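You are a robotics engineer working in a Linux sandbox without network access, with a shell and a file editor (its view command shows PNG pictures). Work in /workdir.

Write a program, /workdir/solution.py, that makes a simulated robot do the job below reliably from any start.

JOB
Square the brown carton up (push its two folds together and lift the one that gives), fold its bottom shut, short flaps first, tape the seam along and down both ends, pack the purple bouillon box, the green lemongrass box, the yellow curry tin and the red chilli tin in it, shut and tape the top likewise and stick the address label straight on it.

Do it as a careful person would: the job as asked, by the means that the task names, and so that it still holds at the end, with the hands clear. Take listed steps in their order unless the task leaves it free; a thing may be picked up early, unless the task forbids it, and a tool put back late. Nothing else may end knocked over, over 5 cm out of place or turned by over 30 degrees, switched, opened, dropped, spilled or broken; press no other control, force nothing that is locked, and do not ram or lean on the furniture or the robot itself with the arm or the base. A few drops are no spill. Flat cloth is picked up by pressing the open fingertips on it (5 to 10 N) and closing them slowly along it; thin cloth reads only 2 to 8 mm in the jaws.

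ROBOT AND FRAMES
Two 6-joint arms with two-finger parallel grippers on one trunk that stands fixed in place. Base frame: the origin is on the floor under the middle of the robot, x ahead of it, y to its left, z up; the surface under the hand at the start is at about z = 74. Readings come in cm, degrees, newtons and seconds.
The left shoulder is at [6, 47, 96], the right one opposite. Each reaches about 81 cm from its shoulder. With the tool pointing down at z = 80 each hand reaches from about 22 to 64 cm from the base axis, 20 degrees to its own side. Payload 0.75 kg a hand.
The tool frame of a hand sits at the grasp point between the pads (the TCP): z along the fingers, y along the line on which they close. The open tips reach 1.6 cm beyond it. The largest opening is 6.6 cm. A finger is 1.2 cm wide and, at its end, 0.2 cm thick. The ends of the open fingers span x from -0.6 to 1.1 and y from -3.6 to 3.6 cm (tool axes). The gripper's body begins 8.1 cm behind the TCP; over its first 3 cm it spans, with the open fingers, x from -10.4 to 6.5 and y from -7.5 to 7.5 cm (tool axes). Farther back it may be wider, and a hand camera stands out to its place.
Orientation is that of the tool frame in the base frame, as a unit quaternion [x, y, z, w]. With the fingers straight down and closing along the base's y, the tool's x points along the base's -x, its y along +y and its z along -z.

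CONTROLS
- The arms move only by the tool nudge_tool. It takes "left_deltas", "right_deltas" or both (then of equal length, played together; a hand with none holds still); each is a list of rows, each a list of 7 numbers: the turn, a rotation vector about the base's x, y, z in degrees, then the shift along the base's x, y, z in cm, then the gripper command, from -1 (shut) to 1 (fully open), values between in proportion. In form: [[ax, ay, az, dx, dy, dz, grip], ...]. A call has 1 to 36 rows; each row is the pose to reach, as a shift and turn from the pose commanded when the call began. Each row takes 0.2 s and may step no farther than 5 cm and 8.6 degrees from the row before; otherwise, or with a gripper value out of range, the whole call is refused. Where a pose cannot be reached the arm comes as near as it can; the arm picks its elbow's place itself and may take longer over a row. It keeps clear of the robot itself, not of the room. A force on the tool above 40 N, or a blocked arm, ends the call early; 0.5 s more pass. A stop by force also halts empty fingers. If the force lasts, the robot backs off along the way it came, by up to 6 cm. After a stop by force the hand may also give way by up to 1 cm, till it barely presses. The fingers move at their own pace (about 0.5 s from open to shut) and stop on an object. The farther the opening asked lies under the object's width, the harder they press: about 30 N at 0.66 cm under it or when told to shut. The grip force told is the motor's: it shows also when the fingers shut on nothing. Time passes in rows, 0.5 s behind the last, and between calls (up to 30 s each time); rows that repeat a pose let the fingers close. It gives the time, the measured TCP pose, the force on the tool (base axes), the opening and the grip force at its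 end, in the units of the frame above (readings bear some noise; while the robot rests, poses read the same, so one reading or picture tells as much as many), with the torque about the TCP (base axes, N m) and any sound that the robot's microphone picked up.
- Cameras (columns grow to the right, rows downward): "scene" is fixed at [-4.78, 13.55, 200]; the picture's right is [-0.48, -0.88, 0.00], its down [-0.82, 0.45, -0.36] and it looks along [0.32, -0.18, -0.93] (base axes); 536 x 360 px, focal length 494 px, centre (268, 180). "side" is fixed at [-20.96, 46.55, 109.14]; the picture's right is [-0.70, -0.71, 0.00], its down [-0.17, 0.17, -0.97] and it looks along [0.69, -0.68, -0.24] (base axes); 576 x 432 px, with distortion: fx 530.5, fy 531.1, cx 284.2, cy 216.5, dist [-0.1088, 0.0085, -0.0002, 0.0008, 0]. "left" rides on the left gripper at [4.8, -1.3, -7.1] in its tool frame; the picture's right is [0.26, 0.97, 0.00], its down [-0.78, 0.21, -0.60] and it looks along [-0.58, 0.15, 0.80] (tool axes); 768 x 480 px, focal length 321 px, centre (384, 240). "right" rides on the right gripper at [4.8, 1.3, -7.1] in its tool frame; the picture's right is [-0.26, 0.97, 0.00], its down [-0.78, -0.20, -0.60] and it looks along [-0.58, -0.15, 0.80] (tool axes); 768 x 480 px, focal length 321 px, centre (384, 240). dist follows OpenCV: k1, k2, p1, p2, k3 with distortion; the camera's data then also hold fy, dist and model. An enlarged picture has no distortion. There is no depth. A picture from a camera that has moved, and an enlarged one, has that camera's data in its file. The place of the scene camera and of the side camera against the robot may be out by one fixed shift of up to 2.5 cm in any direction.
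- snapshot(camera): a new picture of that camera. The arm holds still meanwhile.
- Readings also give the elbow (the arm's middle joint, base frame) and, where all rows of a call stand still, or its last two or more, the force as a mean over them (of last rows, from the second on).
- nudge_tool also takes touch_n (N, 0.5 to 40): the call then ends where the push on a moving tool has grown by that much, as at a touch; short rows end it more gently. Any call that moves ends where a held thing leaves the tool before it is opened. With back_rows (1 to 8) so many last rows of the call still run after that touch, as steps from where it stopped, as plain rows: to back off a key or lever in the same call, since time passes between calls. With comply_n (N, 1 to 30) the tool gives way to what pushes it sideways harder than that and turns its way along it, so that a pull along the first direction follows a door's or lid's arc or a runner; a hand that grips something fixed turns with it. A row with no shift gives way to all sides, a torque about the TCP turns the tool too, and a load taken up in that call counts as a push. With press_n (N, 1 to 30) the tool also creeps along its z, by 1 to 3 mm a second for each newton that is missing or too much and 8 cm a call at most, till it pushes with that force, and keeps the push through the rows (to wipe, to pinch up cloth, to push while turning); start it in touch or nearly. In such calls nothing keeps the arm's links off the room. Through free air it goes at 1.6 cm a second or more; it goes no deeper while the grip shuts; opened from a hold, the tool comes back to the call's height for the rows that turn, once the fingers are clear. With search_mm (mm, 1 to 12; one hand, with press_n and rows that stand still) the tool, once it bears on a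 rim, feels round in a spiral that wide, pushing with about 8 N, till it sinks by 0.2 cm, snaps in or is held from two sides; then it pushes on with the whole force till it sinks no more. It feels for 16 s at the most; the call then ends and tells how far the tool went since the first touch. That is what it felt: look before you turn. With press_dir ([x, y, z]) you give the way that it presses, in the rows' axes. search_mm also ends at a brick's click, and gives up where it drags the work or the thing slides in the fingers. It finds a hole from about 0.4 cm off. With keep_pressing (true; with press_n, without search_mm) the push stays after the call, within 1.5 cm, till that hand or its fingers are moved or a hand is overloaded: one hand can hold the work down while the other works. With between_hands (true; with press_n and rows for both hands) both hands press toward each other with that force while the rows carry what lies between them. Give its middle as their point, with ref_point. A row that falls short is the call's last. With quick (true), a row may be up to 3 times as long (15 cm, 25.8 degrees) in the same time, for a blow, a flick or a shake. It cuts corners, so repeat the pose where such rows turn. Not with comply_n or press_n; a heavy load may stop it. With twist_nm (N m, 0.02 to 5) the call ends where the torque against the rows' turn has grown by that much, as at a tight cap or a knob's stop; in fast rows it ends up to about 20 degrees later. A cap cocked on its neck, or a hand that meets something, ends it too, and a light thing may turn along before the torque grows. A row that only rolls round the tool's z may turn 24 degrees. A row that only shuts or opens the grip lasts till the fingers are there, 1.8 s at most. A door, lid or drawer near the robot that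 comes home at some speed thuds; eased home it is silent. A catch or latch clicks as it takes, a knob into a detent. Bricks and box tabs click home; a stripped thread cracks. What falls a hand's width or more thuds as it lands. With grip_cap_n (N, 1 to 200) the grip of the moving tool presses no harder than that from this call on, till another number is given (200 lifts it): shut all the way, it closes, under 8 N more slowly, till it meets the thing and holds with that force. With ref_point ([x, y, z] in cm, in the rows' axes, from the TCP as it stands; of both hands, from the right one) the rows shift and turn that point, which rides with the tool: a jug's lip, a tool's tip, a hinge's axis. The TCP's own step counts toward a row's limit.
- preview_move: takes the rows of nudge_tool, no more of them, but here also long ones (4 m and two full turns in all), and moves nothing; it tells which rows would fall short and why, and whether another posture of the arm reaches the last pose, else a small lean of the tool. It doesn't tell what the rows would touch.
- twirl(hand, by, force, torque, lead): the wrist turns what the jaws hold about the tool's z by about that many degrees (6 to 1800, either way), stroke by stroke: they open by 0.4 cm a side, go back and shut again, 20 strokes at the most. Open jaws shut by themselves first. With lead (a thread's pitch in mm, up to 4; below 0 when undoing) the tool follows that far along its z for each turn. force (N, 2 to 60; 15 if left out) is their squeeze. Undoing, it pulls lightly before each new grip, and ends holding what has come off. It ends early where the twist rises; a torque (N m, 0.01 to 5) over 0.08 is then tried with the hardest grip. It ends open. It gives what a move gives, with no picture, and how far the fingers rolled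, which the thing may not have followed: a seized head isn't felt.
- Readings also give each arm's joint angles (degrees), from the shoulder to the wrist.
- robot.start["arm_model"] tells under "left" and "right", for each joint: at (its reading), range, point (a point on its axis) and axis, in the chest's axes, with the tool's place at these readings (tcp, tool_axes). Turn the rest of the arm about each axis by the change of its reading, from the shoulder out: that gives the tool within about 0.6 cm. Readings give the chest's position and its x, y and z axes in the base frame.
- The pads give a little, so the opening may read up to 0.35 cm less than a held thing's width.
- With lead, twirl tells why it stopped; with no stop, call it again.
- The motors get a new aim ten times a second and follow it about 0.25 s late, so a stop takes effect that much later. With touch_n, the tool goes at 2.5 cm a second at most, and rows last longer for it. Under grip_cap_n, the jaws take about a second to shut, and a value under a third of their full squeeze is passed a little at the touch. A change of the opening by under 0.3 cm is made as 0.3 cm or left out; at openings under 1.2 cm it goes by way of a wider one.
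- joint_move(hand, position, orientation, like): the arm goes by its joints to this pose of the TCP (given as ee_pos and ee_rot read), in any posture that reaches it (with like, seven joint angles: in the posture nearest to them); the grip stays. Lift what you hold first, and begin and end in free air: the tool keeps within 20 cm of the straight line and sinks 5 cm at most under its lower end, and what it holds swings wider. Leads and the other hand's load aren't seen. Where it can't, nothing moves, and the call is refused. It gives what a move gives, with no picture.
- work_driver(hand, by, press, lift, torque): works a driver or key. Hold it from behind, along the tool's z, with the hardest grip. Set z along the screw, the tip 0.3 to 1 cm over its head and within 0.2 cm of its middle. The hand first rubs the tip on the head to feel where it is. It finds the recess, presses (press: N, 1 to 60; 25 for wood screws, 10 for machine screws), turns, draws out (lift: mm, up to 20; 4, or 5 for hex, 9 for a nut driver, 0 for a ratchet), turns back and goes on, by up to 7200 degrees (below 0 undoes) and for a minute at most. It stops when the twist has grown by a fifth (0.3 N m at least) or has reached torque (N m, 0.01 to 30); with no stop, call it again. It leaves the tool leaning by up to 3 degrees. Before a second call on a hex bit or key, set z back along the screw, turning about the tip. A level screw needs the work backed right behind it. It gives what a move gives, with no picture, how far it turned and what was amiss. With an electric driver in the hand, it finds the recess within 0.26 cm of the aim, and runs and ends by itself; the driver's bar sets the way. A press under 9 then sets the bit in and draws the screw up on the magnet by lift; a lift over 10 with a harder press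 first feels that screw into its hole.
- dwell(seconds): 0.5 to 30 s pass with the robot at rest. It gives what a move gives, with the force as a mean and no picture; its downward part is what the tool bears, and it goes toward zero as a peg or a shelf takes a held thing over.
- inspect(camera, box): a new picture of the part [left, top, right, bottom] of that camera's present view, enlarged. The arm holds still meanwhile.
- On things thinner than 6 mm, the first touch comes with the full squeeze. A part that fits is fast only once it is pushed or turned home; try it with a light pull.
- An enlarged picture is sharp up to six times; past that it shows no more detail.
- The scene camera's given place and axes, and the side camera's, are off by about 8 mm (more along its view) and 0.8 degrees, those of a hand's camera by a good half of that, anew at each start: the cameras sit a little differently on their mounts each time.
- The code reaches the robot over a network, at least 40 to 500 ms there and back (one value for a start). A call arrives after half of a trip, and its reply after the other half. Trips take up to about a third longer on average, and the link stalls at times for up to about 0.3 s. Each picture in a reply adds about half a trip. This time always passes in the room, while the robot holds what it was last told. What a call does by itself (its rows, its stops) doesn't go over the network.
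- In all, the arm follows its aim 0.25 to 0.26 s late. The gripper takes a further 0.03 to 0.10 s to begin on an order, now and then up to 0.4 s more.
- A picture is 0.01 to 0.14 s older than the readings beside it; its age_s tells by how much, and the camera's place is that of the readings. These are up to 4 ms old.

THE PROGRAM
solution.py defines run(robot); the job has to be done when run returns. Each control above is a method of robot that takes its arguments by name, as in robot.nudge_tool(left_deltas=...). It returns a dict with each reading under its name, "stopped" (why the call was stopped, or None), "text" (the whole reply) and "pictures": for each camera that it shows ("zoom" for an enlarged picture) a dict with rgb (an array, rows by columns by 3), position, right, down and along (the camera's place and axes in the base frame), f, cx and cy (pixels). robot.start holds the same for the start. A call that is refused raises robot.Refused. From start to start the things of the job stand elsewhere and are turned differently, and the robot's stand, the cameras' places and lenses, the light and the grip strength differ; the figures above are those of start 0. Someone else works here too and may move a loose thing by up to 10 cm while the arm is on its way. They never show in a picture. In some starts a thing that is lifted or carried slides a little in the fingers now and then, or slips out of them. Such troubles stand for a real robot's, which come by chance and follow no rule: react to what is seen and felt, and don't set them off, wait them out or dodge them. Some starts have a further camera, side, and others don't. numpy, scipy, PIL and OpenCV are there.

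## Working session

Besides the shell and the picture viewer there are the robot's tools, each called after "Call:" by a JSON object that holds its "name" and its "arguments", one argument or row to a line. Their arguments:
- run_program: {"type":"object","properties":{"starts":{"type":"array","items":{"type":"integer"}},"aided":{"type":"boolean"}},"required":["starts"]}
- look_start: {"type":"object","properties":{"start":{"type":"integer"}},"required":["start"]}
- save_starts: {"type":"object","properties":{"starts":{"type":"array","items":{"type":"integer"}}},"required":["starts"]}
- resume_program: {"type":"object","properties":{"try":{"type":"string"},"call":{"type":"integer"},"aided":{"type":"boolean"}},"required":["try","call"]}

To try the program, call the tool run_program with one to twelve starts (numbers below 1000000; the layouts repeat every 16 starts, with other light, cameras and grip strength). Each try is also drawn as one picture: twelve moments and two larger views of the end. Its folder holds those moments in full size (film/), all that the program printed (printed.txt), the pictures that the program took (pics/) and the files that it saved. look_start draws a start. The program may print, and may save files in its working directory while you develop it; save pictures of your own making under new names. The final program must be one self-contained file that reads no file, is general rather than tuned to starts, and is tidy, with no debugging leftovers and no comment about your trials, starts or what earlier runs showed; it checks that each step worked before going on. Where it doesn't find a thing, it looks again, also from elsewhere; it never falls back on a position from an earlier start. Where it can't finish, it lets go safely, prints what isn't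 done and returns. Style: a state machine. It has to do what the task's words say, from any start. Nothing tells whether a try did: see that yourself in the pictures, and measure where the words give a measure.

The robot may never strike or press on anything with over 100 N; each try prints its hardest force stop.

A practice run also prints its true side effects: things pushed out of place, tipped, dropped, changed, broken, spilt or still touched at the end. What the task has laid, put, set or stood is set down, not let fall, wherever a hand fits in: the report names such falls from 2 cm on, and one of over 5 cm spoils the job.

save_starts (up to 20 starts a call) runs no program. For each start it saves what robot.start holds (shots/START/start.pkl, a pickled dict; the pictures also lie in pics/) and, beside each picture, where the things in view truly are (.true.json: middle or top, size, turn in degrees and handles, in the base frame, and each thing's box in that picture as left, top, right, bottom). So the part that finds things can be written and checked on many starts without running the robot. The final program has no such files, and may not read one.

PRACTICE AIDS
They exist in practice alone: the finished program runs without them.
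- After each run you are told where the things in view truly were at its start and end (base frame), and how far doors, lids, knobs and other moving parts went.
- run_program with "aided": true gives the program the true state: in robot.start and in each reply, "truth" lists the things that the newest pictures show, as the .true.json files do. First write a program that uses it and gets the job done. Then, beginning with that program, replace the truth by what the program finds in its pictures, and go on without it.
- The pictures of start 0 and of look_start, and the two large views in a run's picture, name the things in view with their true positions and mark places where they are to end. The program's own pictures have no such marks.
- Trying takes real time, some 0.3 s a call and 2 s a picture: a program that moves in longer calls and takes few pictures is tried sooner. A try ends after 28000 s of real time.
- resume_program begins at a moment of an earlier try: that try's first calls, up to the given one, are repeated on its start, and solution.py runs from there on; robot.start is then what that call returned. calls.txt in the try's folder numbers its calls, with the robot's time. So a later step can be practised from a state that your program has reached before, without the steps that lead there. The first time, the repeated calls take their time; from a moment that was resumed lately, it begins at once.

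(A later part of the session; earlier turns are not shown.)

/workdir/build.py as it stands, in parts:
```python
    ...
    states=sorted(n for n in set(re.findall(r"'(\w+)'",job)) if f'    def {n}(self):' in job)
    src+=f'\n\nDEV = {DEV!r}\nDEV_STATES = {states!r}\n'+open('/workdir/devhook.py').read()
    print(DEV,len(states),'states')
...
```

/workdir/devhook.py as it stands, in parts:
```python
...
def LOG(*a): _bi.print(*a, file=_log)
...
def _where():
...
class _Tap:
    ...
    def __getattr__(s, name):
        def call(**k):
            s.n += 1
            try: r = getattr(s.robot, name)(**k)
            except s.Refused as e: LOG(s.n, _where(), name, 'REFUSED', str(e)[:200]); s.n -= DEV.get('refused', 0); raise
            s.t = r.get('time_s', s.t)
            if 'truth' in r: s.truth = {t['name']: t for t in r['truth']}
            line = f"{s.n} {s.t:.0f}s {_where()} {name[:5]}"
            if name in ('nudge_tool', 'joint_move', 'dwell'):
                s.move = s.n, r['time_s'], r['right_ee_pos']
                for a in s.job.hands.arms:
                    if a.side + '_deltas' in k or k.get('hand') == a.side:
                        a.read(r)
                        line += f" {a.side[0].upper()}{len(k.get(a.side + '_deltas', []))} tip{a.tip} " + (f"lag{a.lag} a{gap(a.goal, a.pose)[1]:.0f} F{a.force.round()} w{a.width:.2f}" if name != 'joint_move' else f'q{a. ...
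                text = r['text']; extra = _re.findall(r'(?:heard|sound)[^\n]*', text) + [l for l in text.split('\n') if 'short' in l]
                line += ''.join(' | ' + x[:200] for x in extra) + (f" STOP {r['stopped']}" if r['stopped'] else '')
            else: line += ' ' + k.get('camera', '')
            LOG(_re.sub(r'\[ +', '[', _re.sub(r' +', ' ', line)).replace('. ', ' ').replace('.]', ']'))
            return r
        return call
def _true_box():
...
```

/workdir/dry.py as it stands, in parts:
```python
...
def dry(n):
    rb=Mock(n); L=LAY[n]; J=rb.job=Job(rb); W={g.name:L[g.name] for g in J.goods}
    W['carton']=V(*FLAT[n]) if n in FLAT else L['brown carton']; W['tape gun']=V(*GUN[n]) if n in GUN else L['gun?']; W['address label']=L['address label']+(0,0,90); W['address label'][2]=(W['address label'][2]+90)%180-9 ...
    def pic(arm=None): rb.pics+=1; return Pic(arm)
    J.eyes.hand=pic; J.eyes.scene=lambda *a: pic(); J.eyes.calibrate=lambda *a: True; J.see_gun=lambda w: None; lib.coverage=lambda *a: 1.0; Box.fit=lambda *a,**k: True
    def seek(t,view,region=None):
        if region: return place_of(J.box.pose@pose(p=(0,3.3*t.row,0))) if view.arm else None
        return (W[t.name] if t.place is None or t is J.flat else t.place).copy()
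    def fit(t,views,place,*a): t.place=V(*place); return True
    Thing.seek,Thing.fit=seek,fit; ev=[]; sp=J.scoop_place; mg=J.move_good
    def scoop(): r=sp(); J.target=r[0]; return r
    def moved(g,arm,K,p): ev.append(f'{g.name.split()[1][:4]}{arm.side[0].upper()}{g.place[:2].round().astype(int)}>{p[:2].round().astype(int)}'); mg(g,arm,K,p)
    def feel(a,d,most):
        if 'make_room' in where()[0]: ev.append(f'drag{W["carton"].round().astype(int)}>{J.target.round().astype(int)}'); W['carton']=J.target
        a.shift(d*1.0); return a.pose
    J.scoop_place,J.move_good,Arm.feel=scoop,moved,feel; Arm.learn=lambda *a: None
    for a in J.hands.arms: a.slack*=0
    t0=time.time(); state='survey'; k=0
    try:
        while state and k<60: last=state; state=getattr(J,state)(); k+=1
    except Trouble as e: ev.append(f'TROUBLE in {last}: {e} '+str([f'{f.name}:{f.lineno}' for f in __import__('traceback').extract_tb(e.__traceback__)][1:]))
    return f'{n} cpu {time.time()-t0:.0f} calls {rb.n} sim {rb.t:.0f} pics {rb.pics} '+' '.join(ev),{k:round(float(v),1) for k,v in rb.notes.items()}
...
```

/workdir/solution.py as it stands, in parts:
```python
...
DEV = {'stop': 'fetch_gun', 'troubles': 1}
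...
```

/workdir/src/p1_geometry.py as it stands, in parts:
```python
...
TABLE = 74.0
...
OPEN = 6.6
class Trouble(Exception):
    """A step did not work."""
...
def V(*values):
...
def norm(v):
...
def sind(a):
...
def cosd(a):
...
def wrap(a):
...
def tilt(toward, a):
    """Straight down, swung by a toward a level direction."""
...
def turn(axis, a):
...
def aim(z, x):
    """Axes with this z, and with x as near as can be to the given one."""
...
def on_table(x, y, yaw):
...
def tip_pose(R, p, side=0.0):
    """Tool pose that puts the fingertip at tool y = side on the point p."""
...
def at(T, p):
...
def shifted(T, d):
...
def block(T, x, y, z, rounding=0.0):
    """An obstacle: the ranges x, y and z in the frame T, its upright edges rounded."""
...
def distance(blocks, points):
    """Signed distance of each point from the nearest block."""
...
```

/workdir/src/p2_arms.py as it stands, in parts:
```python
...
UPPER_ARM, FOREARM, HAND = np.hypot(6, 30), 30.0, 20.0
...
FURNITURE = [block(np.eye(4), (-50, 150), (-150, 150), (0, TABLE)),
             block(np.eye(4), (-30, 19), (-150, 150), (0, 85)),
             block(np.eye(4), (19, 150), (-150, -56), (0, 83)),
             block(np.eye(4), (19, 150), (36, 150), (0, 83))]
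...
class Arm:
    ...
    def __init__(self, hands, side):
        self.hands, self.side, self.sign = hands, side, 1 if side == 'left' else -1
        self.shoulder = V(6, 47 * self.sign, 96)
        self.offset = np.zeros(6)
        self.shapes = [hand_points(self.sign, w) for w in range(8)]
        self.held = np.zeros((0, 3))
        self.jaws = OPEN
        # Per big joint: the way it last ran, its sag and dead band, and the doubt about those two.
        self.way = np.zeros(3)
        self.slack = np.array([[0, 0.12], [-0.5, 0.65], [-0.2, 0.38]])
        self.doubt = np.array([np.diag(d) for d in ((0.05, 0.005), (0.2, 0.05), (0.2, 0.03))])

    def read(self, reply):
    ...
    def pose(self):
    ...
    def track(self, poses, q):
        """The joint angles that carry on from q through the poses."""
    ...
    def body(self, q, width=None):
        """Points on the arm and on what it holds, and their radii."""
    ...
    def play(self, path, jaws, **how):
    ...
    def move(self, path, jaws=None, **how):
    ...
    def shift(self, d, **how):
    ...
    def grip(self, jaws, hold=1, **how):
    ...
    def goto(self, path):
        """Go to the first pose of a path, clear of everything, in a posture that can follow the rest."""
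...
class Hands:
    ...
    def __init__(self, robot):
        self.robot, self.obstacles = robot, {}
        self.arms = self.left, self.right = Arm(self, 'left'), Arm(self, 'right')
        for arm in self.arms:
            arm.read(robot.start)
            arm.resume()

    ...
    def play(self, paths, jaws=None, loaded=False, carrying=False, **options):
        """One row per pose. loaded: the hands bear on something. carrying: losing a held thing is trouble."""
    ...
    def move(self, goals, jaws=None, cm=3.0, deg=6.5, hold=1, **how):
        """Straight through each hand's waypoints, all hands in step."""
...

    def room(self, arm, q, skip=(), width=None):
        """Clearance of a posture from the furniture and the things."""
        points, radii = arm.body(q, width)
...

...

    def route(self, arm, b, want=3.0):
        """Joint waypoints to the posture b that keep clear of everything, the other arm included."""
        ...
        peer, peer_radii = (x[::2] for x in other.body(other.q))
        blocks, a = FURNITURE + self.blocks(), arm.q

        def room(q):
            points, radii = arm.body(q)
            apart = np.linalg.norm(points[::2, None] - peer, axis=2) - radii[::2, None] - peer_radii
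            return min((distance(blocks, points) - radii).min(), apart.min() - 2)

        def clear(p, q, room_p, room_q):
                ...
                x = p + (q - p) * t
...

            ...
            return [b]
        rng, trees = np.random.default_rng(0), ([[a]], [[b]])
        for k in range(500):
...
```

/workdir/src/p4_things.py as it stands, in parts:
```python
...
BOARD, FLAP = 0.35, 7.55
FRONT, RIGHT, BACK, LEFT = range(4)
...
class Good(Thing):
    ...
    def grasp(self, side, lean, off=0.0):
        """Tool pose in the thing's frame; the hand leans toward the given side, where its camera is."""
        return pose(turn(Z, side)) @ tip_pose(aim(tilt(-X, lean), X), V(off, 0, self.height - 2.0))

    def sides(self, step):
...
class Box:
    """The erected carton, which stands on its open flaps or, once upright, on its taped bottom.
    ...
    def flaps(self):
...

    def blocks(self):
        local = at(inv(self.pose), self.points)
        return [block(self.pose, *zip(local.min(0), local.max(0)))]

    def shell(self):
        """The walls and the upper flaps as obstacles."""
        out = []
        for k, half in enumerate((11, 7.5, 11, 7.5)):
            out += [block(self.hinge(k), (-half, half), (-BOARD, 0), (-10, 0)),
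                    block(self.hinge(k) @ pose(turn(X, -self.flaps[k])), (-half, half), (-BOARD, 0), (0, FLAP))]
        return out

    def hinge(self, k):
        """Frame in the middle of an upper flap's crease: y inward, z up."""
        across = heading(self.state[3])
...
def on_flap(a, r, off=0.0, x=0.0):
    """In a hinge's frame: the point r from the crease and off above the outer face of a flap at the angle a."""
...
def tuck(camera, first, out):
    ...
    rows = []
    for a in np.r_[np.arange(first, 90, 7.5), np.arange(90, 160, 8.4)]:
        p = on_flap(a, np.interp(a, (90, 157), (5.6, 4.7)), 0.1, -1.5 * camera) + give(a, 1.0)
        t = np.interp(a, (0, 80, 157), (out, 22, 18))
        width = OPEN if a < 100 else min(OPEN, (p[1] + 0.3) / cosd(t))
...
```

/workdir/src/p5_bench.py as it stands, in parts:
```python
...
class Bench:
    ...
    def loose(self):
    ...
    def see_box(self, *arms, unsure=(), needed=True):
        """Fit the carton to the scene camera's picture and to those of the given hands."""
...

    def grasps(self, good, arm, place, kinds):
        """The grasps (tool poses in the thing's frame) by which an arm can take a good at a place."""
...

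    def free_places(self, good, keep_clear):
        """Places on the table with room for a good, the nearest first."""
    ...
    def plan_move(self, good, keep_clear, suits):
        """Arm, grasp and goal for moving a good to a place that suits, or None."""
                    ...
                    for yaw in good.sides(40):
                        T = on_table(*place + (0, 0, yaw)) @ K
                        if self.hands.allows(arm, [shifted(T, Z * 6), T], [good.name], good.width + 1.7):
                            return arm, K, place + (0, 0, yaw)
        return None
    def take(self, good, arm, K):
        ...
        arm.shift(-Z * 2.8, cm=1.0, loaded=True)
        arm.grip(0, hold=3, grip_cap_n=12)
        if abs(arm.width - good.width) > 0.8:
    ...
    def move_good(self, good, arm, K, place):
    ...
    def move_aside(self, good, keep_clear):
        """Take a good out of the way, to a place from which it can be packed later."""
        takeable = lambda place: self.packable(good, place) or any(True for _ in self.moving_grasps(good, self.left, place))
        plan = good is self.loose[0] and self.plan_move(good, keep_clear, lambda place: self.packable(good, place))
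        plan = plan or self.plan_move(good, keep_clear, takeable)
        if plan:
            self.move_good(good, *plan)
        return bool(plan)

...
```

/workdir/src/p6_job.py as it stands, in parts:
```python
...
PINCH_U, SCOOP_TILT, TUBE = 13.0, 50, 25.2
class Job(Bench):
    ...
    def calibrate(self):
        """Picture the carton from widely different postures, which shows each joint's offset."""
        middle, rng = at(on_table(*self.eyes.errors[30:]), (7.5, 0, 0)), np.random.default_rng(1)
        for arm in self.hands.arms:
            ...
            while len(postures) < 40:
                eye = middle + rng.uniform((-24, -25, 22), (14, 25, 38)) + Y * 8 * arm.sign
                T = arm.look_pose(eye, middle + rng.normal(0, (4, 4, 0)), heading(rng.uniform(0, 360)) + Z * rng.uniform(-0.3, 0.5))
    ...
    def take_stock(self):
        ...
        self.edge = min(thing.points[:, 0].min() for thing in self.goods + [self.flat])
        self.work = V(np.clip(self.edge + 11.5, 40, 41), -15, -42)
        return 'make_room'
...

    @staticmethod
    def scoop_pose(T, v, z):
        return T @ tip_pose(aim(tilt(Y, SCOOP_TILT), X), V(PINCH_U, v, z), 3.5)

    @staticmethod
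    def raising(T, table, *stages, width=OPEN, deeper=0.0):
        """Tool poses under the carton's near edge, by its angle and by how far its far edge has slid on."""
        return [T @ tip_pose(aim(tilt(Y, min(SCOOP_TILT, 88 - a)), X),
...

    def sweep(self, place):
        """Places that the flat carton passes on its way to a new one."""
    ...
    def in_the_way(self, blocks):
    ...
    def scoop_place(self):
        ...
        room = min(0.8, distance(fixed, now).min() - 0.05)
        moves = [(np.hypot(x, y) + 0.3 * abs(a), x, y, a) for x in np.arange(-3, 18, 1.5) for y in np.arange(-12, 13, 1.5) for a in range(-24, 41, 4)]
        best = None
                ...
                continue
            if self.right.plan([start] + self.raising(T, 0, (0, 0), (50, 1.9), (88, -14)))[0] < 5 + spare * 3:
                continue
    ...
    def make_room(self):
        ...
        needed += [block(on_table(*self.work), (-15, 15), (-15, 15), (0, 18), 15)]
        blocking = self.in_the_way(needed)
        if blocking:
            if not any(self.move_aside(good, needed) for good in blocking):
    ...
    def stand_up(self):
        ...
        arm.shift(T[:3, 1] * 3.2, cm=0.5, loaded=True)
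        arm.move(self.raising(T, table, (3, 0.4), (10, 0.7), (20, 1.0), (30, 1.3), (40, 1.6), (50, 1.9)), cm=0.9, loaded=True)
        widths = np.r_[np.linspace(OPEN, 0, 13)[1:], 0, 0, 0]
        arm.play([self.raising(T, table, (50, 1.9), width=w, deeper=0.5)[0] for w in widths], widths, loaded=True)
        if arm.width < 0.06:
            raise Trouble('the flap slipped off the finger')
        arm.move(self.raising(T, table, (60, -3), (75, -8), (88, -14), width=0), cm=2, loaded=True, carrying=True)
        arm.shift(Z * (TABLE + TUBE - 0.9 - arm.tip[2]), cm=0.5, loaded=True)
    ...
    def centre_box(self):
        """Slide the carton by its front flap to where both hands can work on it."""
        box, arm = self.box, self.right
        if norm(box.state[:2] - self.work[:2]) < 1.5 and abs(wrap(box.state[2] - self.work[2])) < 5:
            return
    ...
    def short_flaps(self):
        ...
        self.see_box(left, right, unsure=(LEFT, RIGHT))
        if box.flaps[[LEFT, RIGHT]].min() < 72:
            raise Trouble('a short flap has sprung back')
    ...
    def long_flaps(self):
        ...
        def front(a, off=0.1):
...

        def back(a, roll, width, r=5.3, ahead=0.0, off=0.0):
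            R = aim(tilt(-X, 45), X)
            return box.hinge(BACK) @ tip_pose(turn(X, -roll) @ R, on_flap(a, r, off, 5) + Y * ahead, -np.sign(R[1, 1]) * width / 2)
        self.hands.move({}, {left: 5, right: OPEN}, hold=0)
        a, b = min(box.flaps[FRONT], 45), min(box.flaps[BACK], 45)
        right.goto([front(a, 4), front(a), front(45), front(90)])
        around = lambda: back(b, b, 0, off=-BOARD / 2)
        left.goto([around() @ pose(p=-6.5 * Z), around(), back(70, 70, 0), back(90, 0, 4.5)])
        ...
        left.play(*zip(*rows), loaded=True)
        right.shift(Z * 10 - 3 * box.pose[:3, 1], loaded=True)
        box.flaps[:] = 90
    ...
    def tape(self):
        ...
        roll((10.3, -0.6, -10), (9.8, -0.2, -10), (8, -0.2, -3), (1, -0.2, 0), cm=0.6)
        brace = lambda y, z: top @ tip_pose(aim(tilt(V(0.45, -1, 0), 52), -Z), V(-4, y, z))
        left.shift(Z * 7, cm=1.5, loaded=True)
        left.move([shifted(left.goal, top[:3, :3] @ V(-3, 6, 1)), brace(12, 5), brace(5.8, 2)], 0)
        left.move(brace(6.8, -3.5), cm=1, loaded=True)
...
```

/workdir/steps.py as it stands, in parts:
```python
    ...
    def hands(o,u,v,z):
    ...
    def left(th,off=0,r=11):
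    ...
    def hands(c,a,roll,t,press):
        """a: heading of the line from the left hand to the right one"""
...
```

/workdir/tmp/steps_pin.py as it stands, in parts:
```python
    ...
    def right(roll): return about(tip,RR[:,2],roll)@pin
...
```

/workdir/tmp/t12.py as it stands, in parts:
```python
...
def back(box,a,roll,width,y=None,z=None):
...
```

```bash
cd /workdir && export OMP_NUM_THREADS=1 OPENBLAS_NUM_THREADS=1; cat > ed.py <<'E'
"""from ed import *: sub(part, old, new)"""
import glob
def sub(part, old, new, n=1):
    p=glob.glob(f'/workdir/src/p{part}_*.py')[0]; s=open(p).read()
    assert s.count(old)==n, (part, s.count(old), old[:80])
    open(p,'w').write(s.replace(old,new))
def between(part, a, b, new):
    """replace from the start of a up to (not including) b"""
    p=glob.glob(f'/workdir/src/p{part}_*.py')[0]; s=open(p).read()
    assert s.count(a)==1,(s.count(a),a); i=s.index(a); j=s.index(b,i+1)
    open(p,'w').write(s[:i]+new+s[j:])
E
python3 - <<'E'
from ed import *
# --- room with explicit blocks, own base
sub(2,"""        self.offset = np.zeros(6)
        self.shapes""","""        self.base = [block(pose(p=self.shoulder), (-11, 11), (-11, 11), (-30, 14), 11)]
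        self.offset = np.zeros(6)
        self.shapes""")
sub(2,"self.robot, self.obstacles = robot, {}","self.robot, self.obstacles, self.rng = robot, {}, np.random.default_rng(1)")
between(2,"    def room(self, arm, q, skip=()","    def route(",'''    def room(self, arm, q, blocks=None, width=None):
        """Clearance of a posture from the furniture, the arm's own base and the blocks (by default all things)."""
        points, radii = arm.body(q, width)
        things = FURNITURE + (self.blocks() if blocks is None else blocks)
        return min((distance(things, points) - radii).min(), distance(arm.base, points[radii == 0]).min())

    def allows(self, arm, path, blocks=None, width=None, room=0.35):
        """Whether an arm can follow a path and has room at its waypoints."""
        if max(norm(T[:3, 3] - HAND * T[:3, 2] - arm.shoulder) for T in path) > UPPER_ARM + FOREARM - 1:
            return False
        margin, q = arm.plan(path)
        return margin > 4 and all(self.room(arm, x, blocks, width) > room for x in arm.track(path, q))

''')
sub(2,"""        blocks, a = FURNITURE + self.blocks(), arm.q

        def room(q):
            points, radii = arm.body(q)
            apart = np.linalg.norm(points[::2, None] - peer, axis=2) - radii[::2, None] - peer_radii
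            return min((distance(blocks, points) - radii).min(), apart.min() - 2)
""","""        a, rng = arm.q, self.rng

        def room(q):
            points, radii = arm.body(q)
            apart = np.linalg.norm(points[::2, None] - peer, axis=2) - radii[::2, None] - peer_radii
            return min(self.room(arm, q), apart.min() - 2)
""")
sub(2,"rng, trees = np.random.default_rng(0), ([[a]], [[b]])","trees = [[a]], [[b]]")
sub(6,"middle, rng = at(on_table(*self.eyes.errors[30:]), (7.5, 0, 0)), np.random.default_rng(1)","middle, rng = at(on_table(*self.eyes.errors[30:]), (7.5, 0, 0)), self.hands.rng")
sub(6,"eye = middle + rng.uniform((-24, -25, 22), (14, 25, 38)) + Y * 8 * arm.sign","eye = middle + rng.uniform((max(-24, 21 - middle[0]), -25, 22), (14, 25, 38)) + Y * 8 * arm.sign")
# --- box blocks
between(4,"""    def blocks(self):
        local""","    def hinge(",'''    def blocks(self):
        """The space within the walls, up to the highest flap, and the upper flaps."""
        x = 11 + BOARD + 7.5 * abs(cosd(self.state[3]))
        return [block(self.pose, (-x, x), (-7.5 - BOARD, 7.5 + BOARD), (0, self.points[:, 2].max() - TABLE))] + self.shell()[1::2]

    def shell(self):
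        """The walls and the upper flaps as obstacles."""
        out = []
        for k, half in enumerate((11, 7.5, 11, 7.5)):
            out += [block(self.hinge(k), (-half, half), (-BOARD, 0), (-10, 0)),
                    block(self.hinge(k) @ pose(turn(X, -self.flaps[k])), (-half, half), (-BOARD, 0), (0, FLAP))]
        return out

''')
sub(4,"V(off, 0, self.height - 2.0))","V(off, 0, self.height - 2.5))")
sub(4,"np.arange(90, 160, 8.4)]","np.linspace(90, 161, 10)]")
sub(4,"np.interp(a, (90, 157), (5.6, 4.7))","np.interp(a, (90, 161), (5.6, 4.7))")
sub(4,"(0, 80, 157), (out, 22, 18))","(0, 80, 161), (out, 22, 17))")
# --- goods
between(5,"    def grasps(self","    def free_places(",'''    def grasps(self, good, arm, place, kinds, blocks=None):
        """The grasps (tool poses in the thing's frame) by which an arm can take a good at a place."""
        for lean, off in kinds:
            for side in good.sides(20):
                K = good.grasp(side, lean, off)
                if self.can_hold(good, arm, on_table(*place) @ K, blocks):
                    yield K

    def can_hold(self, good, arm, T, blocks=None):
        return self.hands.allows(arm, [shifted(T, Z * 6), T], blocks or self.hands.blocks([good.name]), good.width + 1.7)

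    def packing_grasps(self, good, place, blocks=None):
        return self.grasps(good, self.right, place, [(30, 0), (18, 0)] if good.round else [(8, 0.7), (0, 2), (14, 0)], blocks)

    def moving_grasps(self, good, arm, place, blocks=None):
        kinds = [(15, 0), (30, 0), (-15, 0), (-28, 0)] if good.round else [(0, 0), (15, 0), (0, 2), (28, 1), (-15, 0)]
        return self.grasps(good, arm, place, kinds, blocks)

    def packable(self, good, place, blocks=None):
        return next(self.packing_grasps(good, place, blocks), None) is not None

    def later_blocks(self):
        """What will stand on the table, apart from the goods, while the carton is packed."""
        box = Box(self.work, 90, True)
        box.flaps[[FRONT, BACK]] = -28
        return [b for d in (0, 1.5) for b in box.blocks(Y * d)] + self.gun.blocks() + self.label.blocks()

    def gettable(self, good, place):
        blocks = self.later_blocks()
        return self.packable(good, place, blocks) or next(self.moving_grasps(good, self.left, place, blocks), None) is not None

''')
sub(5,"""        return [b for d in (0, 1.5) for b in box.blocks(Y * d)] + self.gun""","""        return box.blocks() + self.gun""")
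sub(5,"box = Box(self.work, 90, True)\n        box.flaps[[FRONT, BACK]] = -28","box = Box(self.work + Y, 90, True)\n        box.flaps[[FRONT, BACK]] = -28")
sub(5,"""                        T = on_table(*place + (0, 0, yaw)) @ K
                        if self.hands.allows(arm, [shifted(T, Z * 6), T], [good.name], good.width + 1.7):
""","""                        if self.can_hold(good, arm, on_table(*place + (0, 0, yaw)) @ K):
""")
between(5,"        takeable = lambda place","        if plan:\n            self.move_good(good, *plan)\n        return bool",'''        later = self.later_blocks() + self.hands.blocks([good.name, 'carton'])
        plan = good is self.loose[0] and self.plan_move(good, keep_clear, lambda place: self.packable(good, place, later))
        plan = plan or self.plan_move(good, keep_clear, lambda place: self.gettable(good, place))
''')
sub(5,"arm.grip(0, hold=3, grip_cap_n=12)","arm.grip(0, hold=3, grip_cap_n=22 if good.round else 12)")
sub(6,"blocking = self.in_the_way(needed)\n","blocking = self.in_the_way(needed) or [good for good in self.goods if not self.gettable(good, good.place)]\n")
sub(6,"self.work = V(np.clip(self.edge + 11.5, 40, 41), -15, -42)","self.work = V(np.clip(self.edge + 11.5, 40, 41), -14.5, -46)")
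sub(6,"for x in np.arange(-3, 18, 1.5)","for x in np.arange(-9, 18, 1.5)")
# --- scoop
between(6,"    @staticmethod\n    def raising(","    def sweep(",'''    @staticmethod
    def raising(T, table, *stages):
        """Tool poses under the carton's near edge, by its angle, by how far its far edge has slid on and by the opening."""
        return [T @ tip_pose(aim(tilt(Y, min(SCOOP_TILT, 88 - a)), X), V(PINCH_U, 13.6 + slid, table + 0.35) - 24.7 * V(0, cosd(a), -sind(a)), width / 2 + 0.2)
                for a, slid, width in stages]

''')
sub(6,"self.raising(T, 0, (0, 0), (50, 1.9), (88, -14))","self.raising(T, 0, (0, 0, OPEN), (50, 2.4, 0), (88, -14, 0))")
between(6,"        arm.move(self.raising(T, table, (3, 0.4)","        if arm.width < 0.06:\n            raise Trouble('the flap slipped",'''        stages = [(a, np.interp(a, (0, 3, 53), (0.2, 0.4, 2.6)), np.interp(a, (12, 44, 47), (OPEN, 1.3, 0))) for a in np.linspace(1, 53, 33)]
        stages += stages[-1:] * 3
        arm.play(self.raising(T, table, *stages), [width for *_, width in stages], loaded=True)
''')
sub(6,"self.raising(T, table, (60, -3), (75, -8), (88, -14), width=0)","self.raising(T, table, (62, -3, 0), (75, -8, 0), (88, -14, 0))")
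# --- flaps
sub(6,"abs(wrap(box.state[2] - self.work[2])) < 5:","abs(wrap(box.state[2] - self.work[2])) < 5.5:")
sub(6,"if box.flaps[[LEFT, RIGHT]].min() < 72:","if box.flaps[[LEFT, RIGHT]].min() < 81:")
between(6,"        def back(a, roll, width","        self.hands.move({}, {left: 5, right: OPEN}",'''        def back(p, roll, width):
            R = aim(tilt(-X, 45), X)
            return box.hinge(BACK) @ tip_pose(turn(X, -roll) @ R, p + 5 * X, -np.sign(R[1, 1]) * width / 2)
        pinch = lambda a: back(on_flap(a, 5.3, -BOARD / 2) + Y * max(a, 0) / 60, a, 0)
        push = [(V(0, y, z), roll, width) for y, z, roll, width in
                ((6.1, 2.3, 54, 0.9), (6.5, 2.0, 48, 1.5), (6.9, 1.7, 42, 2.1), (7.1, 1.3, 36, 2.7), (7.1, 0.9, 30, 3.3), (7.1, 0.4, 24, 3.9),
                 (7.0, -0.1, 18, 4.5), (6.8, -0.7, 12, 4.5), (6.5, -1.3, 6, 4.5), (6.1, -2.0, 0, 4.5), (5.6, -2.6, 0, 4.5), (5.3, -3, 0, 4.5))]
        self.centre_box()
''')
between(6,"        around = lambda: back(","        right.shift(Z * 10",'''        left.goto([pinch(b) @ pose(p=-6.5 * Z), pinch(b), pinch(60), back(*push[-1])])
        self.see_box(left, right)
        a, b = min(box.flaps[FRONT], 45), min(box.flaps[BACK], 45)
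        self.hands.move({left: pinch(b), right: front(a, 1.5)}, cm=1.5)
        left.grip(0)
        if left.width < 0.06:
            raise Trouble('missed the back flap')
        left.move(pinch(min(b, 2)), loaded=True)
        right.move([front(x) for x in np.r_[np.arange(a, 88, 15), 90, 96]], cm=0.8, loaded=True)
        box.flaps[[FRONT, BACK]] = 90, 0
        self.see_box(left, needed=False)
        self.hands.move({left: [pinch(x) for x in (15, 30, 45, 60)], right: front(96)}, deg=6, loaded=True)
        push += push[-1:] * 3
        left.play([back(*row) for row in push], [width for *_, width in push], loaded=True)
''')
E
sed -i 's/fit=lambda \*a,\*\*k: True/fit=lambda *a,**k: True/' dry.py; time python3 dry.py 7 9 12 13 5 0
```

```text
7 cpu 38 calls 417 sim 1052 pics 188 bouiR[27 -8]>[29  2] currL[42  2]>[44  4] lemoL[26 12]>[27 12] currL[44  4]>[38  6] chilL[44 13]>[42 12]
9 cpu 55 calls 426 sim 1060 pics 197 bouiL[27 -9]>[26  0] lemoL[29  9]>[32 12] bouiL[26  0]>[28  2] lemoL[32 12]>[29 10] currL[45  7]>[40  9] chilL[37 18]>[37 15]
12 cpu 29 calls 416 sim 1053 pics 190 currL[43  3]>[43  4] drag[  45  -17 -100]>[ 47 -17 -92] lemoL[28 15]>[28 12] currL[43  4]>[36  6] chilL[42 13]>[42 12]
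13 cpu 46 calls 451 sim 1104 pics 213 bouiL[34 -1]>[44  8] currL[44 -6]>[53  0] drag[ 43 -24 -82]>[ 46 -22 -86] lemoL[33 11]>[33 15] bouiL[44  8]>[39  8] lemoL[33 15]>[30 12] currL[53  0]>[42 12] chilL[53 10]>[42 12]
5 cpu 55 calls 418 sim 1041 pics 194 chilR[ 57 -12]>[36  3] drag[ 37 -12 -80]>[ 45 -11 -80] lemoR[26 12]>[ 27 -28] bouiL[39 12]>[32 10] currL[43  4]>[42 12]
0 cpu 34 calls 436 sim 1078 pics 200 currL[45  2]>[44  6] chilL[36  2]>[36  4] drag[ 40 -17 -94]>[ 46 -17 -90] bouiL[26  4]>[27  3] lemoL[31 15]>[30 12] currL[44  6]>[42 12]
   stand_up:188 right near keepout 2 [(-0.2, 9), (0.2, 7)]
   stand_up:189 right near keepout 4 [(-0.3, 9), (-0.2, 0), (0.0, 12)]
   stand_up:191 right near keepout 4 [(-0.2, 9), (0.1, 0), (0.2, 7)]
   long_flaps:357 hands apart 6 [(1.4, 0), (1.4, 5), (1.4, 7)]
   long_flaps:359 hands apart 6 [(1.4, 0), (1.4, 5), (1.4, 7)]
   fetch_gun:393 right near keepout 4 [(-6.5, 13), (-2.3, 12), (-1.2, 7)]
   tape:443 left margin q2 6 [(-3.1, 0), (-3.1, 5), (-3.1, 7)]
   lay_gun:456 right margin q5 2 [(2.8, 5), (2.8, 7)]
   lay_gun:457 right margin q5 2 [(2.8, 5), (2.8, 7)]
   lay_gun:458 right near keepout 4 [(-6.5, 13), (-2.3, 12), (-1.0, 7)]
   lay_gun:459 right near keepout 4 [(-4.7, 13), (-1.7, 12), (-0.2, 7)]
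   pack:596 shell green  6 [(0.4, 0), (0.4, 7), (0.4, 9)]
   pack:596 shell yellow 5 [(-0.2, 0), (-0.2, 5), (-0.2, 7)]
   pack:596 shell red ch 6 [(-0.2, 0), (-0.2, 5), (-0.2, 7)]
   short_flaps:304 left near keepout 6 [(-0.5, 0), (-0.5, 5), (-0.5, 7)]
   stick_label:651 hands apart 6 [(0.9, 0), (0.9, 5), (0.9, 7)]
   stick_label:652 hands apart 6 [(1.0, 0), (1.0, 5), (1.0, 7)]
   stand_up:193 right near keepout 1 [(0.2, 9)]
   pack:596 shell purple 5 [(0.4, 0), (0.4, 5), (0.4, 9)]
   fetch_gun:394 right near keepout 2 [(-4.6, 13), (-0.5, 12)]
   fetch_gun:399 right near keepout 2 [(-4.1, 13), (0.2, 12)]
   lay_gun:457 right near keepout 2 [(-4.6, 13), (-0.5, 12)]
real	2m16.127s
user	4m8.181s
sys	0m0.507s
```

```bash
cd /workdir && sed -n 443p src/p6_job.py; python3 - <<'E'
p='/workdir/devhook.py'; s=open(p).read()
s=s.replace("""            return r
        return call""","""            if name == 'nudge_tool' and _where().split('<')[-1].split(':')[0] in DEV.get('probe', ()):
                cv2.imwrite(f'f{s.n:03d}_probe.jpg', s.inspect(camera='scene', box=[160, 70, 428, 250])['pictures']['zoom']['rgb'][..., ::-1]); LOG('      ' + _true_box() + ''.join(f" gun{v['centre']} y{v['yaw']} t{v['tilt']}" for n, v in s.truth.items() if n == 'red tape gun' and 'tape' in _where()))
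            return r
        return call""")
open(p,'w').write(s)
E
python3 build.py stop=open_top troubles=2 "probe=('long_flaps','tape')"
```

```text
        left.move([brace(8, 4), brace(16, 6)], loaded=True)
{'stop': 'open_top', 'troubles': 2, 'probe': ('long_flaps', 'tape')} 18 states
```

```bash
cd /workdir && python3 - <<'E'
from ed import *
sub(6,"brace = lambda y, z: top @ tip_pose(aim(tilt(V(0.45, -1, 0), 52), -Z), V(-4, y, z))","brace = lambda y, z, x=-4: top @ tip_pose(aim(tilt(V(0.45, -1, 0), 52), -Z), V(x, y, z))")
sub(6,"brace(12, 5), brace(5.8, 2)]","brace(11, 4.5, -7), brace(5.8, 2)]")
sub(6,"[brace(8, 4), brace(16, 6)]","[brace(7.5, 3), brace(14, 5, -10)]")
E
python3 build.py stop=open_top troubles=2 "probe=('long_flaps','tape')"
```

```text
{'stop': 'open_top', 'troubles': 2, 'probe': ('long_flaps', 'tape')} 18 states
```

Call:
{"name": "run_program", "arguments": {
  "starts": [24,16,17,21],
  "aided": true
}}

```text
start 24: the program ran to its end; ended at 294 s after 230 calls; force stops 0; side effects: none; picture: runs/077_start24/film.png
truly, at the start (base frame, cm): brown carton middle [43.1, -2.4, 74.2], turned -76.0 degrees; purple bouillon box middle [36.5, 14.4, 75.6], turned 177.0 degrees; brown carton inside top [38.8, -3.4, 81.8], turned -76.0 degrees; green lemongrass box middle [39.8, 23.9, 75.7], turned 159.0 degrees; yellow curry tin middle [52.4, 16.5, 75.9], turned -108.0 degrees; red chilli tin middle [52.5, 27.1, 75.8], turned 156.0 degrees; address label middle [62.8, 21.5, 81.5], turned -105.0 degrees; brown carton left bottom flap middle [34.1, -1.0, 74.8], turned to 0.0 degrees (shut 90.0, open 0.0); brown carton front bottom flap middle [34.5, -4.5, 74.2], turned to 0.0 degrees (shut 90.0, open 0.0);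 brown carton back bottom flap middle [38.0, -19.0, 75.1], turned to 0.0 degrees (shut 90.0, open 0.0); brown carton left wall middle [42.3, 1.0, 74.8], turned to 2.0 degrees (shut 90.0, open 0.0); brown carton back wall middle [46.6, -17.0, 75.1], turned to 178.0 degrees (shut 90.0, open 0.0); brown carton right bottom flap middle [39.2, -22.4, 74.4], turned to -0.0 degrees (shut 90.0, open 0.0); brown carton right wall middle [47.5, -20.4, 74.4], turned to 2.0 degrees (shut 90.0, open 0.0); brown carton left top flap middle [50.6, 3.0, 74.8], turned to 0.0 degrees (shut 90.0, open 0.0); brown carton front top flap middle [51.8, -0.3, 74.2], turned to 0.0 degrees (shut 90.0, open 0.0)
truly, at the end (base frame, cm): purple bouillon box middle [36.5, 14.4, 75.6], turned 177.0 degrees; brown carton inside top [41.3, -1.8, 81.8], turned -74.0 degrees; green lemongrass box middle [39.8, 23.9, 75.7], turned 159.0 degrees; yellow curry tin middle [48.8, 17.7, 75.9], turned -107.0 degrees; red chilli tin middle [52.5, 27.1, 75.8], turned 156.0 degrees; address label middle [62.8, 21.5, 81.5], turned -105.0 degrees; green dip pot middle [36.2, 67.2, 75.8], turned -90.0 degrees; yellow dip pot middle [36.2, 58.5, 75.8], turned -90.0 degrees; broth cup lid middle [43.4, 63.0, 75.4], turned -90.0 degrees; white salt shaker middle [43.4, 54.0, 76.8], turned -90.0 degrees; small sherry glass middle [36.2, 50.5, 76.8], turned -90.0 degrees; black pepper shaker middle [43.4, 46.5, 76.8], turned -90.0 degrees; blue toothpick holder middle [36.2, 43.5, 76.9], turned -90.0 degrees; black support ring middle [60.1, -69.5, 74.5], turned -90.0 degrees; guest tray middle [60.1, 59.7, 75.2], turned -90.0 degrees; steel drip dish middle [59.6, -53.5, 75.0], turned -90.0 degrees
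truly, parts that move: brown carton left bottom flap turns from 90 (shut) to 0 (open) degrees: 0 at the start, 0 to 0.5 on the way, 0.3 at the end; brown carton front bottom flap turns from 90 (shut) to 0 (open) degrees: 0 at the start, -0.2 to 0.1 on the way, 0 at the end; brown carton back bottom flap turns from 90 (shut) to 0 (open) degrees: 0 at the start, -0.5 to 0.3 on the way, -0.5 at the end; brown carton left wall turns from 90 (shut) to 0 (open) degrees: 2 at the start, 2 to 2 on the way, 2 at the end; brown carton back wall turns from 90 (shut) to 0 (open) degrees: 178 at the start, 178 to 178 on the way, 178 at the end; brown carton right bottom flap turns from 90 (shut) to 0 (open) degrees: -0 at the start, -0.1 to 0.4 on the way, 0.4 at the end; brown carton right wall turns from 90 (shut) to 0 (open) degrees: 2 at the start, 2 to 2 on the way, 2 at the end; brown carton left top flap turns from 90 (shut) to 0 (open) degrees: 0 at the start, 0 to 0 on the way, 0 at the end
stand_up: the flap slipped off the finger
stand_up: the flap slipped off the finger
stand_up out of the right arm's reach

start 16: the program ran to its end; ended at 383 s after 256 calls; force stops 1, the hardest at 49 N; side effects: none; picture: runs/077_start16/film.png
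truly, at the start (base frame, cm): brown carton middle [40.5, -16.9, 74.2], turned -94.0 degrees; purple bouillon box middle [26.2, 4.3, 75.6], turned 63.0 degrees; brown carton inside top [36.1, -16.6, 81.8], turned -94.0 degrees; green lemongrass box middle [30.8, 15.3, 75.7], turned -166.0 degrees; yellow curry tin middle [44.7, 1.9, 75.9], turned -104.0 degrees; red chilli tin middle [35.7, 1.9, 75.8], turned -130.0 degrees; address label middle [54.2, 8.5, 81.5], turned -88.0 degrees; brown carton left wall middle [40.8, -13.4, 74.8], turned to 2.0 degrees (shut 90.0, open 0.0); brown carton front bottom flap middle [31.7, -16.2, 74.2], turned to 0.0 degrees (shut 90.0, open 0.0); brown carton left bottom flap middle [32.4, -12.8, 74.8], turned to 0.0 degrees (shut 90.0, open 0.0); brown carton back wall middle [39.4, -31.9, 75.1], turned to 178.0 degrees (shut 90.0, open 0.0); brown carton back bottom flap middle [30.5, -31.2, 75.1], turned to 0.0 degrees (shut 90.0, open 0.0); brown carton left top flap middle [49.3, -14.1, 74.8], turned to 0.0 degrees (shut 90.0, open 0.0); brown carton front top flap middle [49.4, -17.6, 74.2], turned to 0.0 degrees (shut 90.0, open 0.0); brown carton right bottom flap middle [30.6, -34.7, 74.4], turned to -0.0 degrees (shut 90.0, open 0.0); brown carton back top flap middle [48.2, -32.6, 75.1], turned to 0.0 degrees (shut 90.0, open 0.0)
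truly, at the end (base frame, cm): brown carton middle [35.5, -20.9, 86.6], turned -46.0 degrees; purple bouillon box middle [26.2, 4.3, 75.6], turned 63.0 degrees; brown carton inside top [41.0, -15.5, 91.1], turned -46.0 degrees; green lemongrass box middle [30.8, 15.3, 75.7], turned -166.0 degrees; yellow curry tin middle [43.0, 6.9, 75.9], turned -98.0 degrees; red chilli tin middle [34.5, 2.8, 75.8], turned -131.0 degrees; address label middle [54.1, 8.6, 81.5], turned -89.0 degrees; brown carton right bottom flap middle [46.4, -20.9, 91.0], turned to 95.0 degrees (shut 90.0, open 0.0); brown carton left bottom flap middle [35.9, -10.5, 91.5], turned to 86.6 degrees (shut 90.0, open 0.0); brown carton right wall middle [49.0, -23.7, 86.6], turned to 88.1 degrees (shut 90.0, open 0.0); brown carton left wall middle [33.3, -7.7, 86.6], turned to 88.1 degrees (shut 90.0, open 0.0); brown carton front bottom flap middle [35.4, -21.0, 95.5], turned to -1.4 degrees (shut 90.0, open 0.0); brown carton back bottom flap middle [46.9, -10.4, 95.5], turned to -1.3 degrees (shut 90.0, open 0.0); brown carton back wall middle [46.8, -10.5, 86.6], turned to 91.9 degrees (shut 90.0, open 0.0); brown carton right top flap middle [49.0, -23.7, 78.2], turned to 0.2 degrees (shut 90.0, open 0.0); brown carton left top flap middle [33.3, -7.7, 78.2], turned to 0.1 degrees (shut 90.0, open 0.0)
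truly, parts that move: brown carton left wall turns from 90 (shut) to 0 (open) degrees: 2 at the start, 2 to 135 on the way, 88.1 at the end; brown carton front bottom flap turns from 90 (shut) to 0 (open) degrees: 0 at the start, -1.5 to 0 on the way, -1.4 at the end; brown carton left bottom flap turns from 90 (shut) to 0 (open) degrees: 0 at the start, 0 to 156.5 on the way, 86.6 at the end; brown carton back wall turns from 90 (shut) to 0 (open) degrees: 178 at the start, 45 to 178 on the way, 91.9 at the end; brown carton back bottom flap turns from 90 (shut) to 0 (open) degrees: 0 at the start, -3.3 to 0 on the way, -1.3 at the end; brown carton left top flap turns from 90 (shut) to 0 (open) degrees: 0 at the start, 0 to 0.1 on the way, 0.1 at the end; brown carton front top flap turns from 90 (shut) to 0 (open) degrees: 0 at the start, -0.6 to 0.4 on the way, -0.6 at the end; brown carton right bottom flap turns from 90 (shut) to 0 (open) degrees: -0 at the start, -2.7 to 157.4 on the way, 95 at the end
stand_up: the flap slipped off the finger
short_flaps: stopped in row 15 (right hand): the force on the tool passed its limit at 49 N (the readings are from after the stop); the commanded pose is now the measured one
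short_flaps the carton does not look as it should

start 17: the program ran to its end; ended at 351 s after 268 calls; force stops 0; side effects: none; picture: runs/077_start17/film.png
truly, at the start (base frame, cm): brown carton middle [32.6, -17.5, 74.2], turned -98.0 degrees; purple bouillon box middle [30.4, 2.6, 75.6], turned 13.0 degrees; brown carton inside top [28.1, -16.8, 81.8], turned -98.0 degrees; green lemongrass box middle [33.7, 12.2, 75.7], turned -3.0 degrees; yellow curry tin middle [43.0, 2.7, 75.9], turned -91.0 degrees; red chilli tin middle [45.0, 14.2, 75.8], turned 139.0 degrees; address label middle [57.8, 9.5, 81.5], turned -85.0 degrees; blue toothpick holder middle [26.2, 28.5, 76.9], turned -90.0 degrees; black pepper shaker middle [33.4, 31.5, 76.8], turned -90.0 degrees; brown carton left wall middle [33.0, -14.0, 74.8], turned to 2.0 degrees (shut 90.0, open 0.0); brown carton left bottom flap middle [24.6, -12.8, 74.8], turned to 0.0 degrees (shut 90.0, open 0.0); brown carton left top flap middle [41.4, -15.1, 74.8], turned to 0.0 degrees (shut 90.0, open 0.0); brown carton front bottom flap middle [23.7, -16.2, 74.2], turned to 0.0 degrees (shut 90.0, open 0.0); brown carton front top flap middle [41.4, -18.7, 74.2], turned to 0.0 degrees (shut 90.0, open 0.0); brown carton back wall middle [30.5, -32.3, 75.1], turned to 178.0 degrees (shut 90.0, open 0.0); small sherry glass middle [26.2, 35.5, 76.8], turned -90.0 degrees
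truly, at the end (base frame, cm): brown carton middle [35.4, -20.2, 86.6], turned -42.0 degrees; purple bouillon box middle [29.8, 3.3, 75.6], turned 15.0 degrees; brown carton inside top [40.5, -14.4, 91.1], turned -42.0 degrees; green lemongrass box middle [33.7, 12.2, 75.7], turned -3.0 degrees; yellow curry tin middle [44.4, 4.5, 75.9], turned -91.0 degrees; red chilli tin middle [45.0, 14.2, 75.8], turned 139.0 degrees; address label middle [57.8, 9.5, 81.5], turned -85.0 degrees; brown carton right bottom flap middle [46.4, -19.4, 90.6], turned to 100.6 degrees (shut 90.0, open 0.0); brown carton left bottom flap middle [35.1, -9.8, 90.7], turned to 99.9 degrees (shut 90.0, open 0.0); brown carton right wall middle [49.1, -22.0, 86.6], turned to 87.4 degrees (shut 90.0, open 0.0); brown carton left wall middle [32.4, -7.2, 86.6], turned to 87.4 degrees (shut 90.0, open 0.0); brown carton front bottom flap middle [35.4, -20.2, 95.5], turned to 0.0 degrees (shut 90.0, open 0.0); brown carton back bottom flap middle [46.1, -9.1, 95.5], turned to 0.3 degrees (shut 90.0, open 0.0); brown carton back wall middle [46.1, -9.1, 86.6], turned to 92.6 degrees (shut 90.0, open 0.0); brown carton right top flap middle [49.1, -22.0, 78.2], turned to 0.0 degrees (shut 90.0, open 0.0); brown carton left top flap middle [32.4, -7.2, 78.2], turned to -0.1 degrees (shut 90.0, open 0.0)
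truly, parts that move: brown carton left wall turns from 90 (shut) to 0 (open) degrees: 2 at the start, 2 to 135 on the way, 87.4 at the end; brown carton left bottom flap turns from 90 (shut) to 0 (open) degrees: 0 at the start, 0 to 156.9 on the way, 99.9 at the end; brown carton left top flap turns from 90 (shut) to 0 (open) degrees: 0 at the start, -0.1 to 0 on the way, -0.1 at the end; brown carton front bottom flap turns from 90 (shut) to 0 (open) degrees: 0 at the start, 0 to 0 on the way, 0 at the end; brown carton front top flap turns from 90 (shut) to 0 (open) degrees: 0 at the start, 0 to 0.5 on the way, 0.5 at the end; brown carton back wall turns from 90 (shut) to 0 (open) degrees: 178 at the start, 45 to 178 on the way, 92.6 at the end; brown carton back bottom flap turns from 90 (shut) to 0 (open) degrees: 0 at the start, -2.5 to 0.3 on the way, 0.3 at the end; brown carton back top flap turns from 90 (shut) to 0 (open) degrees: 0 at the start, 0 to 2 on the way, 1.5 at the end
short_flaps: a short flap has sprung back
short_flaps: a short flap has sprung back
short_flaps a short flap has sprung back

start 21: the program ran to its end; ended at 404 s after 293 calls; force stops 1, the hardest at 48 N; side effects: kit carton back bottom is still touched; kit gun is still touched; picture: runs/077_start21/film.png
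truly, at the start (base frame, cm): brown carton middle [37.3, -12.5, 74.2], turned -80.0 degrees; purple bouillon box middle [39.0, 12.4, 75.6], turned 7.0 degrees; brown carton inside top [32.9, -13.3, 81.8], turned -80.0 degrees; green lemongrass box middle [26.5, 11.8, 75.7], turned 120.0 degrees; yellow curry tin middle [43.1, 4.2, 75.9], turned -90.0 degrees; red chilli tin middle [56.9, -12.1, 75.8], turned -135.0 degrees; address label middle [57.0, 12.3, 81.5], turned -114.0 degrees; blue toothpick holder middle [26.2, 28.5, 76.9], turned -90.0 degrees; black pepper shaker middle [33.4, 31.5, 76.8], turned -90.0 degrees; brown carton back wall middle [39.9, -27.3, 75.1], turned to 178.0 degrees (shut 90.0, open 0.0); brown carton left wall middle [36.7, -9.1, 74.8], turned to 2.0 degrees (shut 90.0, open 0.0); brown carton back bottom flap middle [31.2, -28.8, 75.1], turned to 0.0 degrees (shut 90.0, open 0.0); brown carton left top flap middle [45.0, -7.6, 74.8], turned to 0.0 degrees (shut 90.0, open 0.0); brown carton left bottom flap middle [28.3, -10.5, 74.8], turned to 0.0 degrees (shut 90.0, open 0.0); brown carton front bottom flap middle [28.5, -14.1, 74.2], turned to 0.0 degrees (shut 90.0, open 0.0); brown carton back top flap middle [48.7, -25.7, 75.1], turned to 0.0 degrees (shut 90.0, open 0.0)
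truly, at the end (base frame, cm): brown carton middle [34.0, -22.6, 86.6], turned -33.0 degrees; purple bouillon box middle [39.0, 12.4, 75.6], turned 7.0 degrees; brown carton inside top [38.2, -16.2, 91.1], turned -33.0 degrees; green lemongrass box middle [26.5, 11.8, 75.7], turned 120.0 degrees; yellow curry tin middle [43.1, 4.2, 75.9], turned -90.0 degrees; red chilli tin middle [36.3, 3.6, 75.8], turned -136.0 degrees; address label middle [57.0, 12.3, 81.5], turned -114.0 degrees; brown carton left bottom flap middle [32.2, -12.5, 91.4], turned to 88.8 degrees (shut 90.0, open 0.0); brown carton back bottom flap middle [40.9, -13.2, 92.6], turned to 75.7 degrees (shut 90.0, open 0.0); brown carton front bottom flap middle [35.7, -20.1, 94.0], turned to 53.1 degrees (shut 90.0, open 0.0); brown carton left wall middle [29.1, -10.3, 86.6], turned to 87.4 degrees (shut 90.0, open 0.0); brown carton back wall middle [42.9, -10.1, 86.6], turned to 92.6 degrees (shut 90.0, open 0.0); brown carton right bottom flap middle [44.8, -20.2, 91.0], turned to 95.0 degrees (shut 90.0, open 0.0); red tape gun middle [58.9, -29.4, 102.4], turned 129.0 degrees; brown carton left top flap middle [29.1, -10.3, 78.2], turned to -0.0 degrees (shut 90.0, open 0.0); brown carton back top flap middle [43.0, -9.9, 77.8], turned to -2.7 degrees (shut 90.0, open 0.0)
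truly, parts that move: brown carton back wall turns from 90 (shut) to 0 (open) degrees: 178 at the start, 45 to 178 on the way, 92.6 at the end; brown carton left wall turns from 90 (shut) to 0 (open) degrees: 2 at the start, 2 to 135 on the way, 87.4 at the end; brown carton back bottom flap turns from 90 (shut) to 0 (open) degrees: 0 at the start, -3.6 to 90.4 on the way, 75.7 at the end; brown carton left top flap turns from 90 (shut) to 0 (open) degrees: 0 at the start, 0 to 0 on the way, -0 at the end; brown carton left bottom flap turns from 90 (shut) to 0 (open) degrees: 0 at the start, 0 to 154.7 on the way, 88.8 at the end; brown carton front bottom flap turns from 90 (shut) to 0 (open) degrees: 0 at the start, -0.5 to 90.3 on the way, 53.1 at the end; brown carton back top flap turns from 90 (shut) to 0 (open) degrees: 0 at the start, -2.7 to 1.2 on the way, -2.7 at the end; brown carton front top flap turns from 90 (shut) to 0 (open) degrees: 0 at the start, 0 to 11.3 on the way, 1.6 at the end
stand_up: stopped in row 5 (right hand): the force on the tool passed its limit at 48 N (the readings are from after the stop); the commanded pose is now the measured one
fetch_gun: cannot see how the gun hangs
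fetch_gun cannot see how the gun hangs
```

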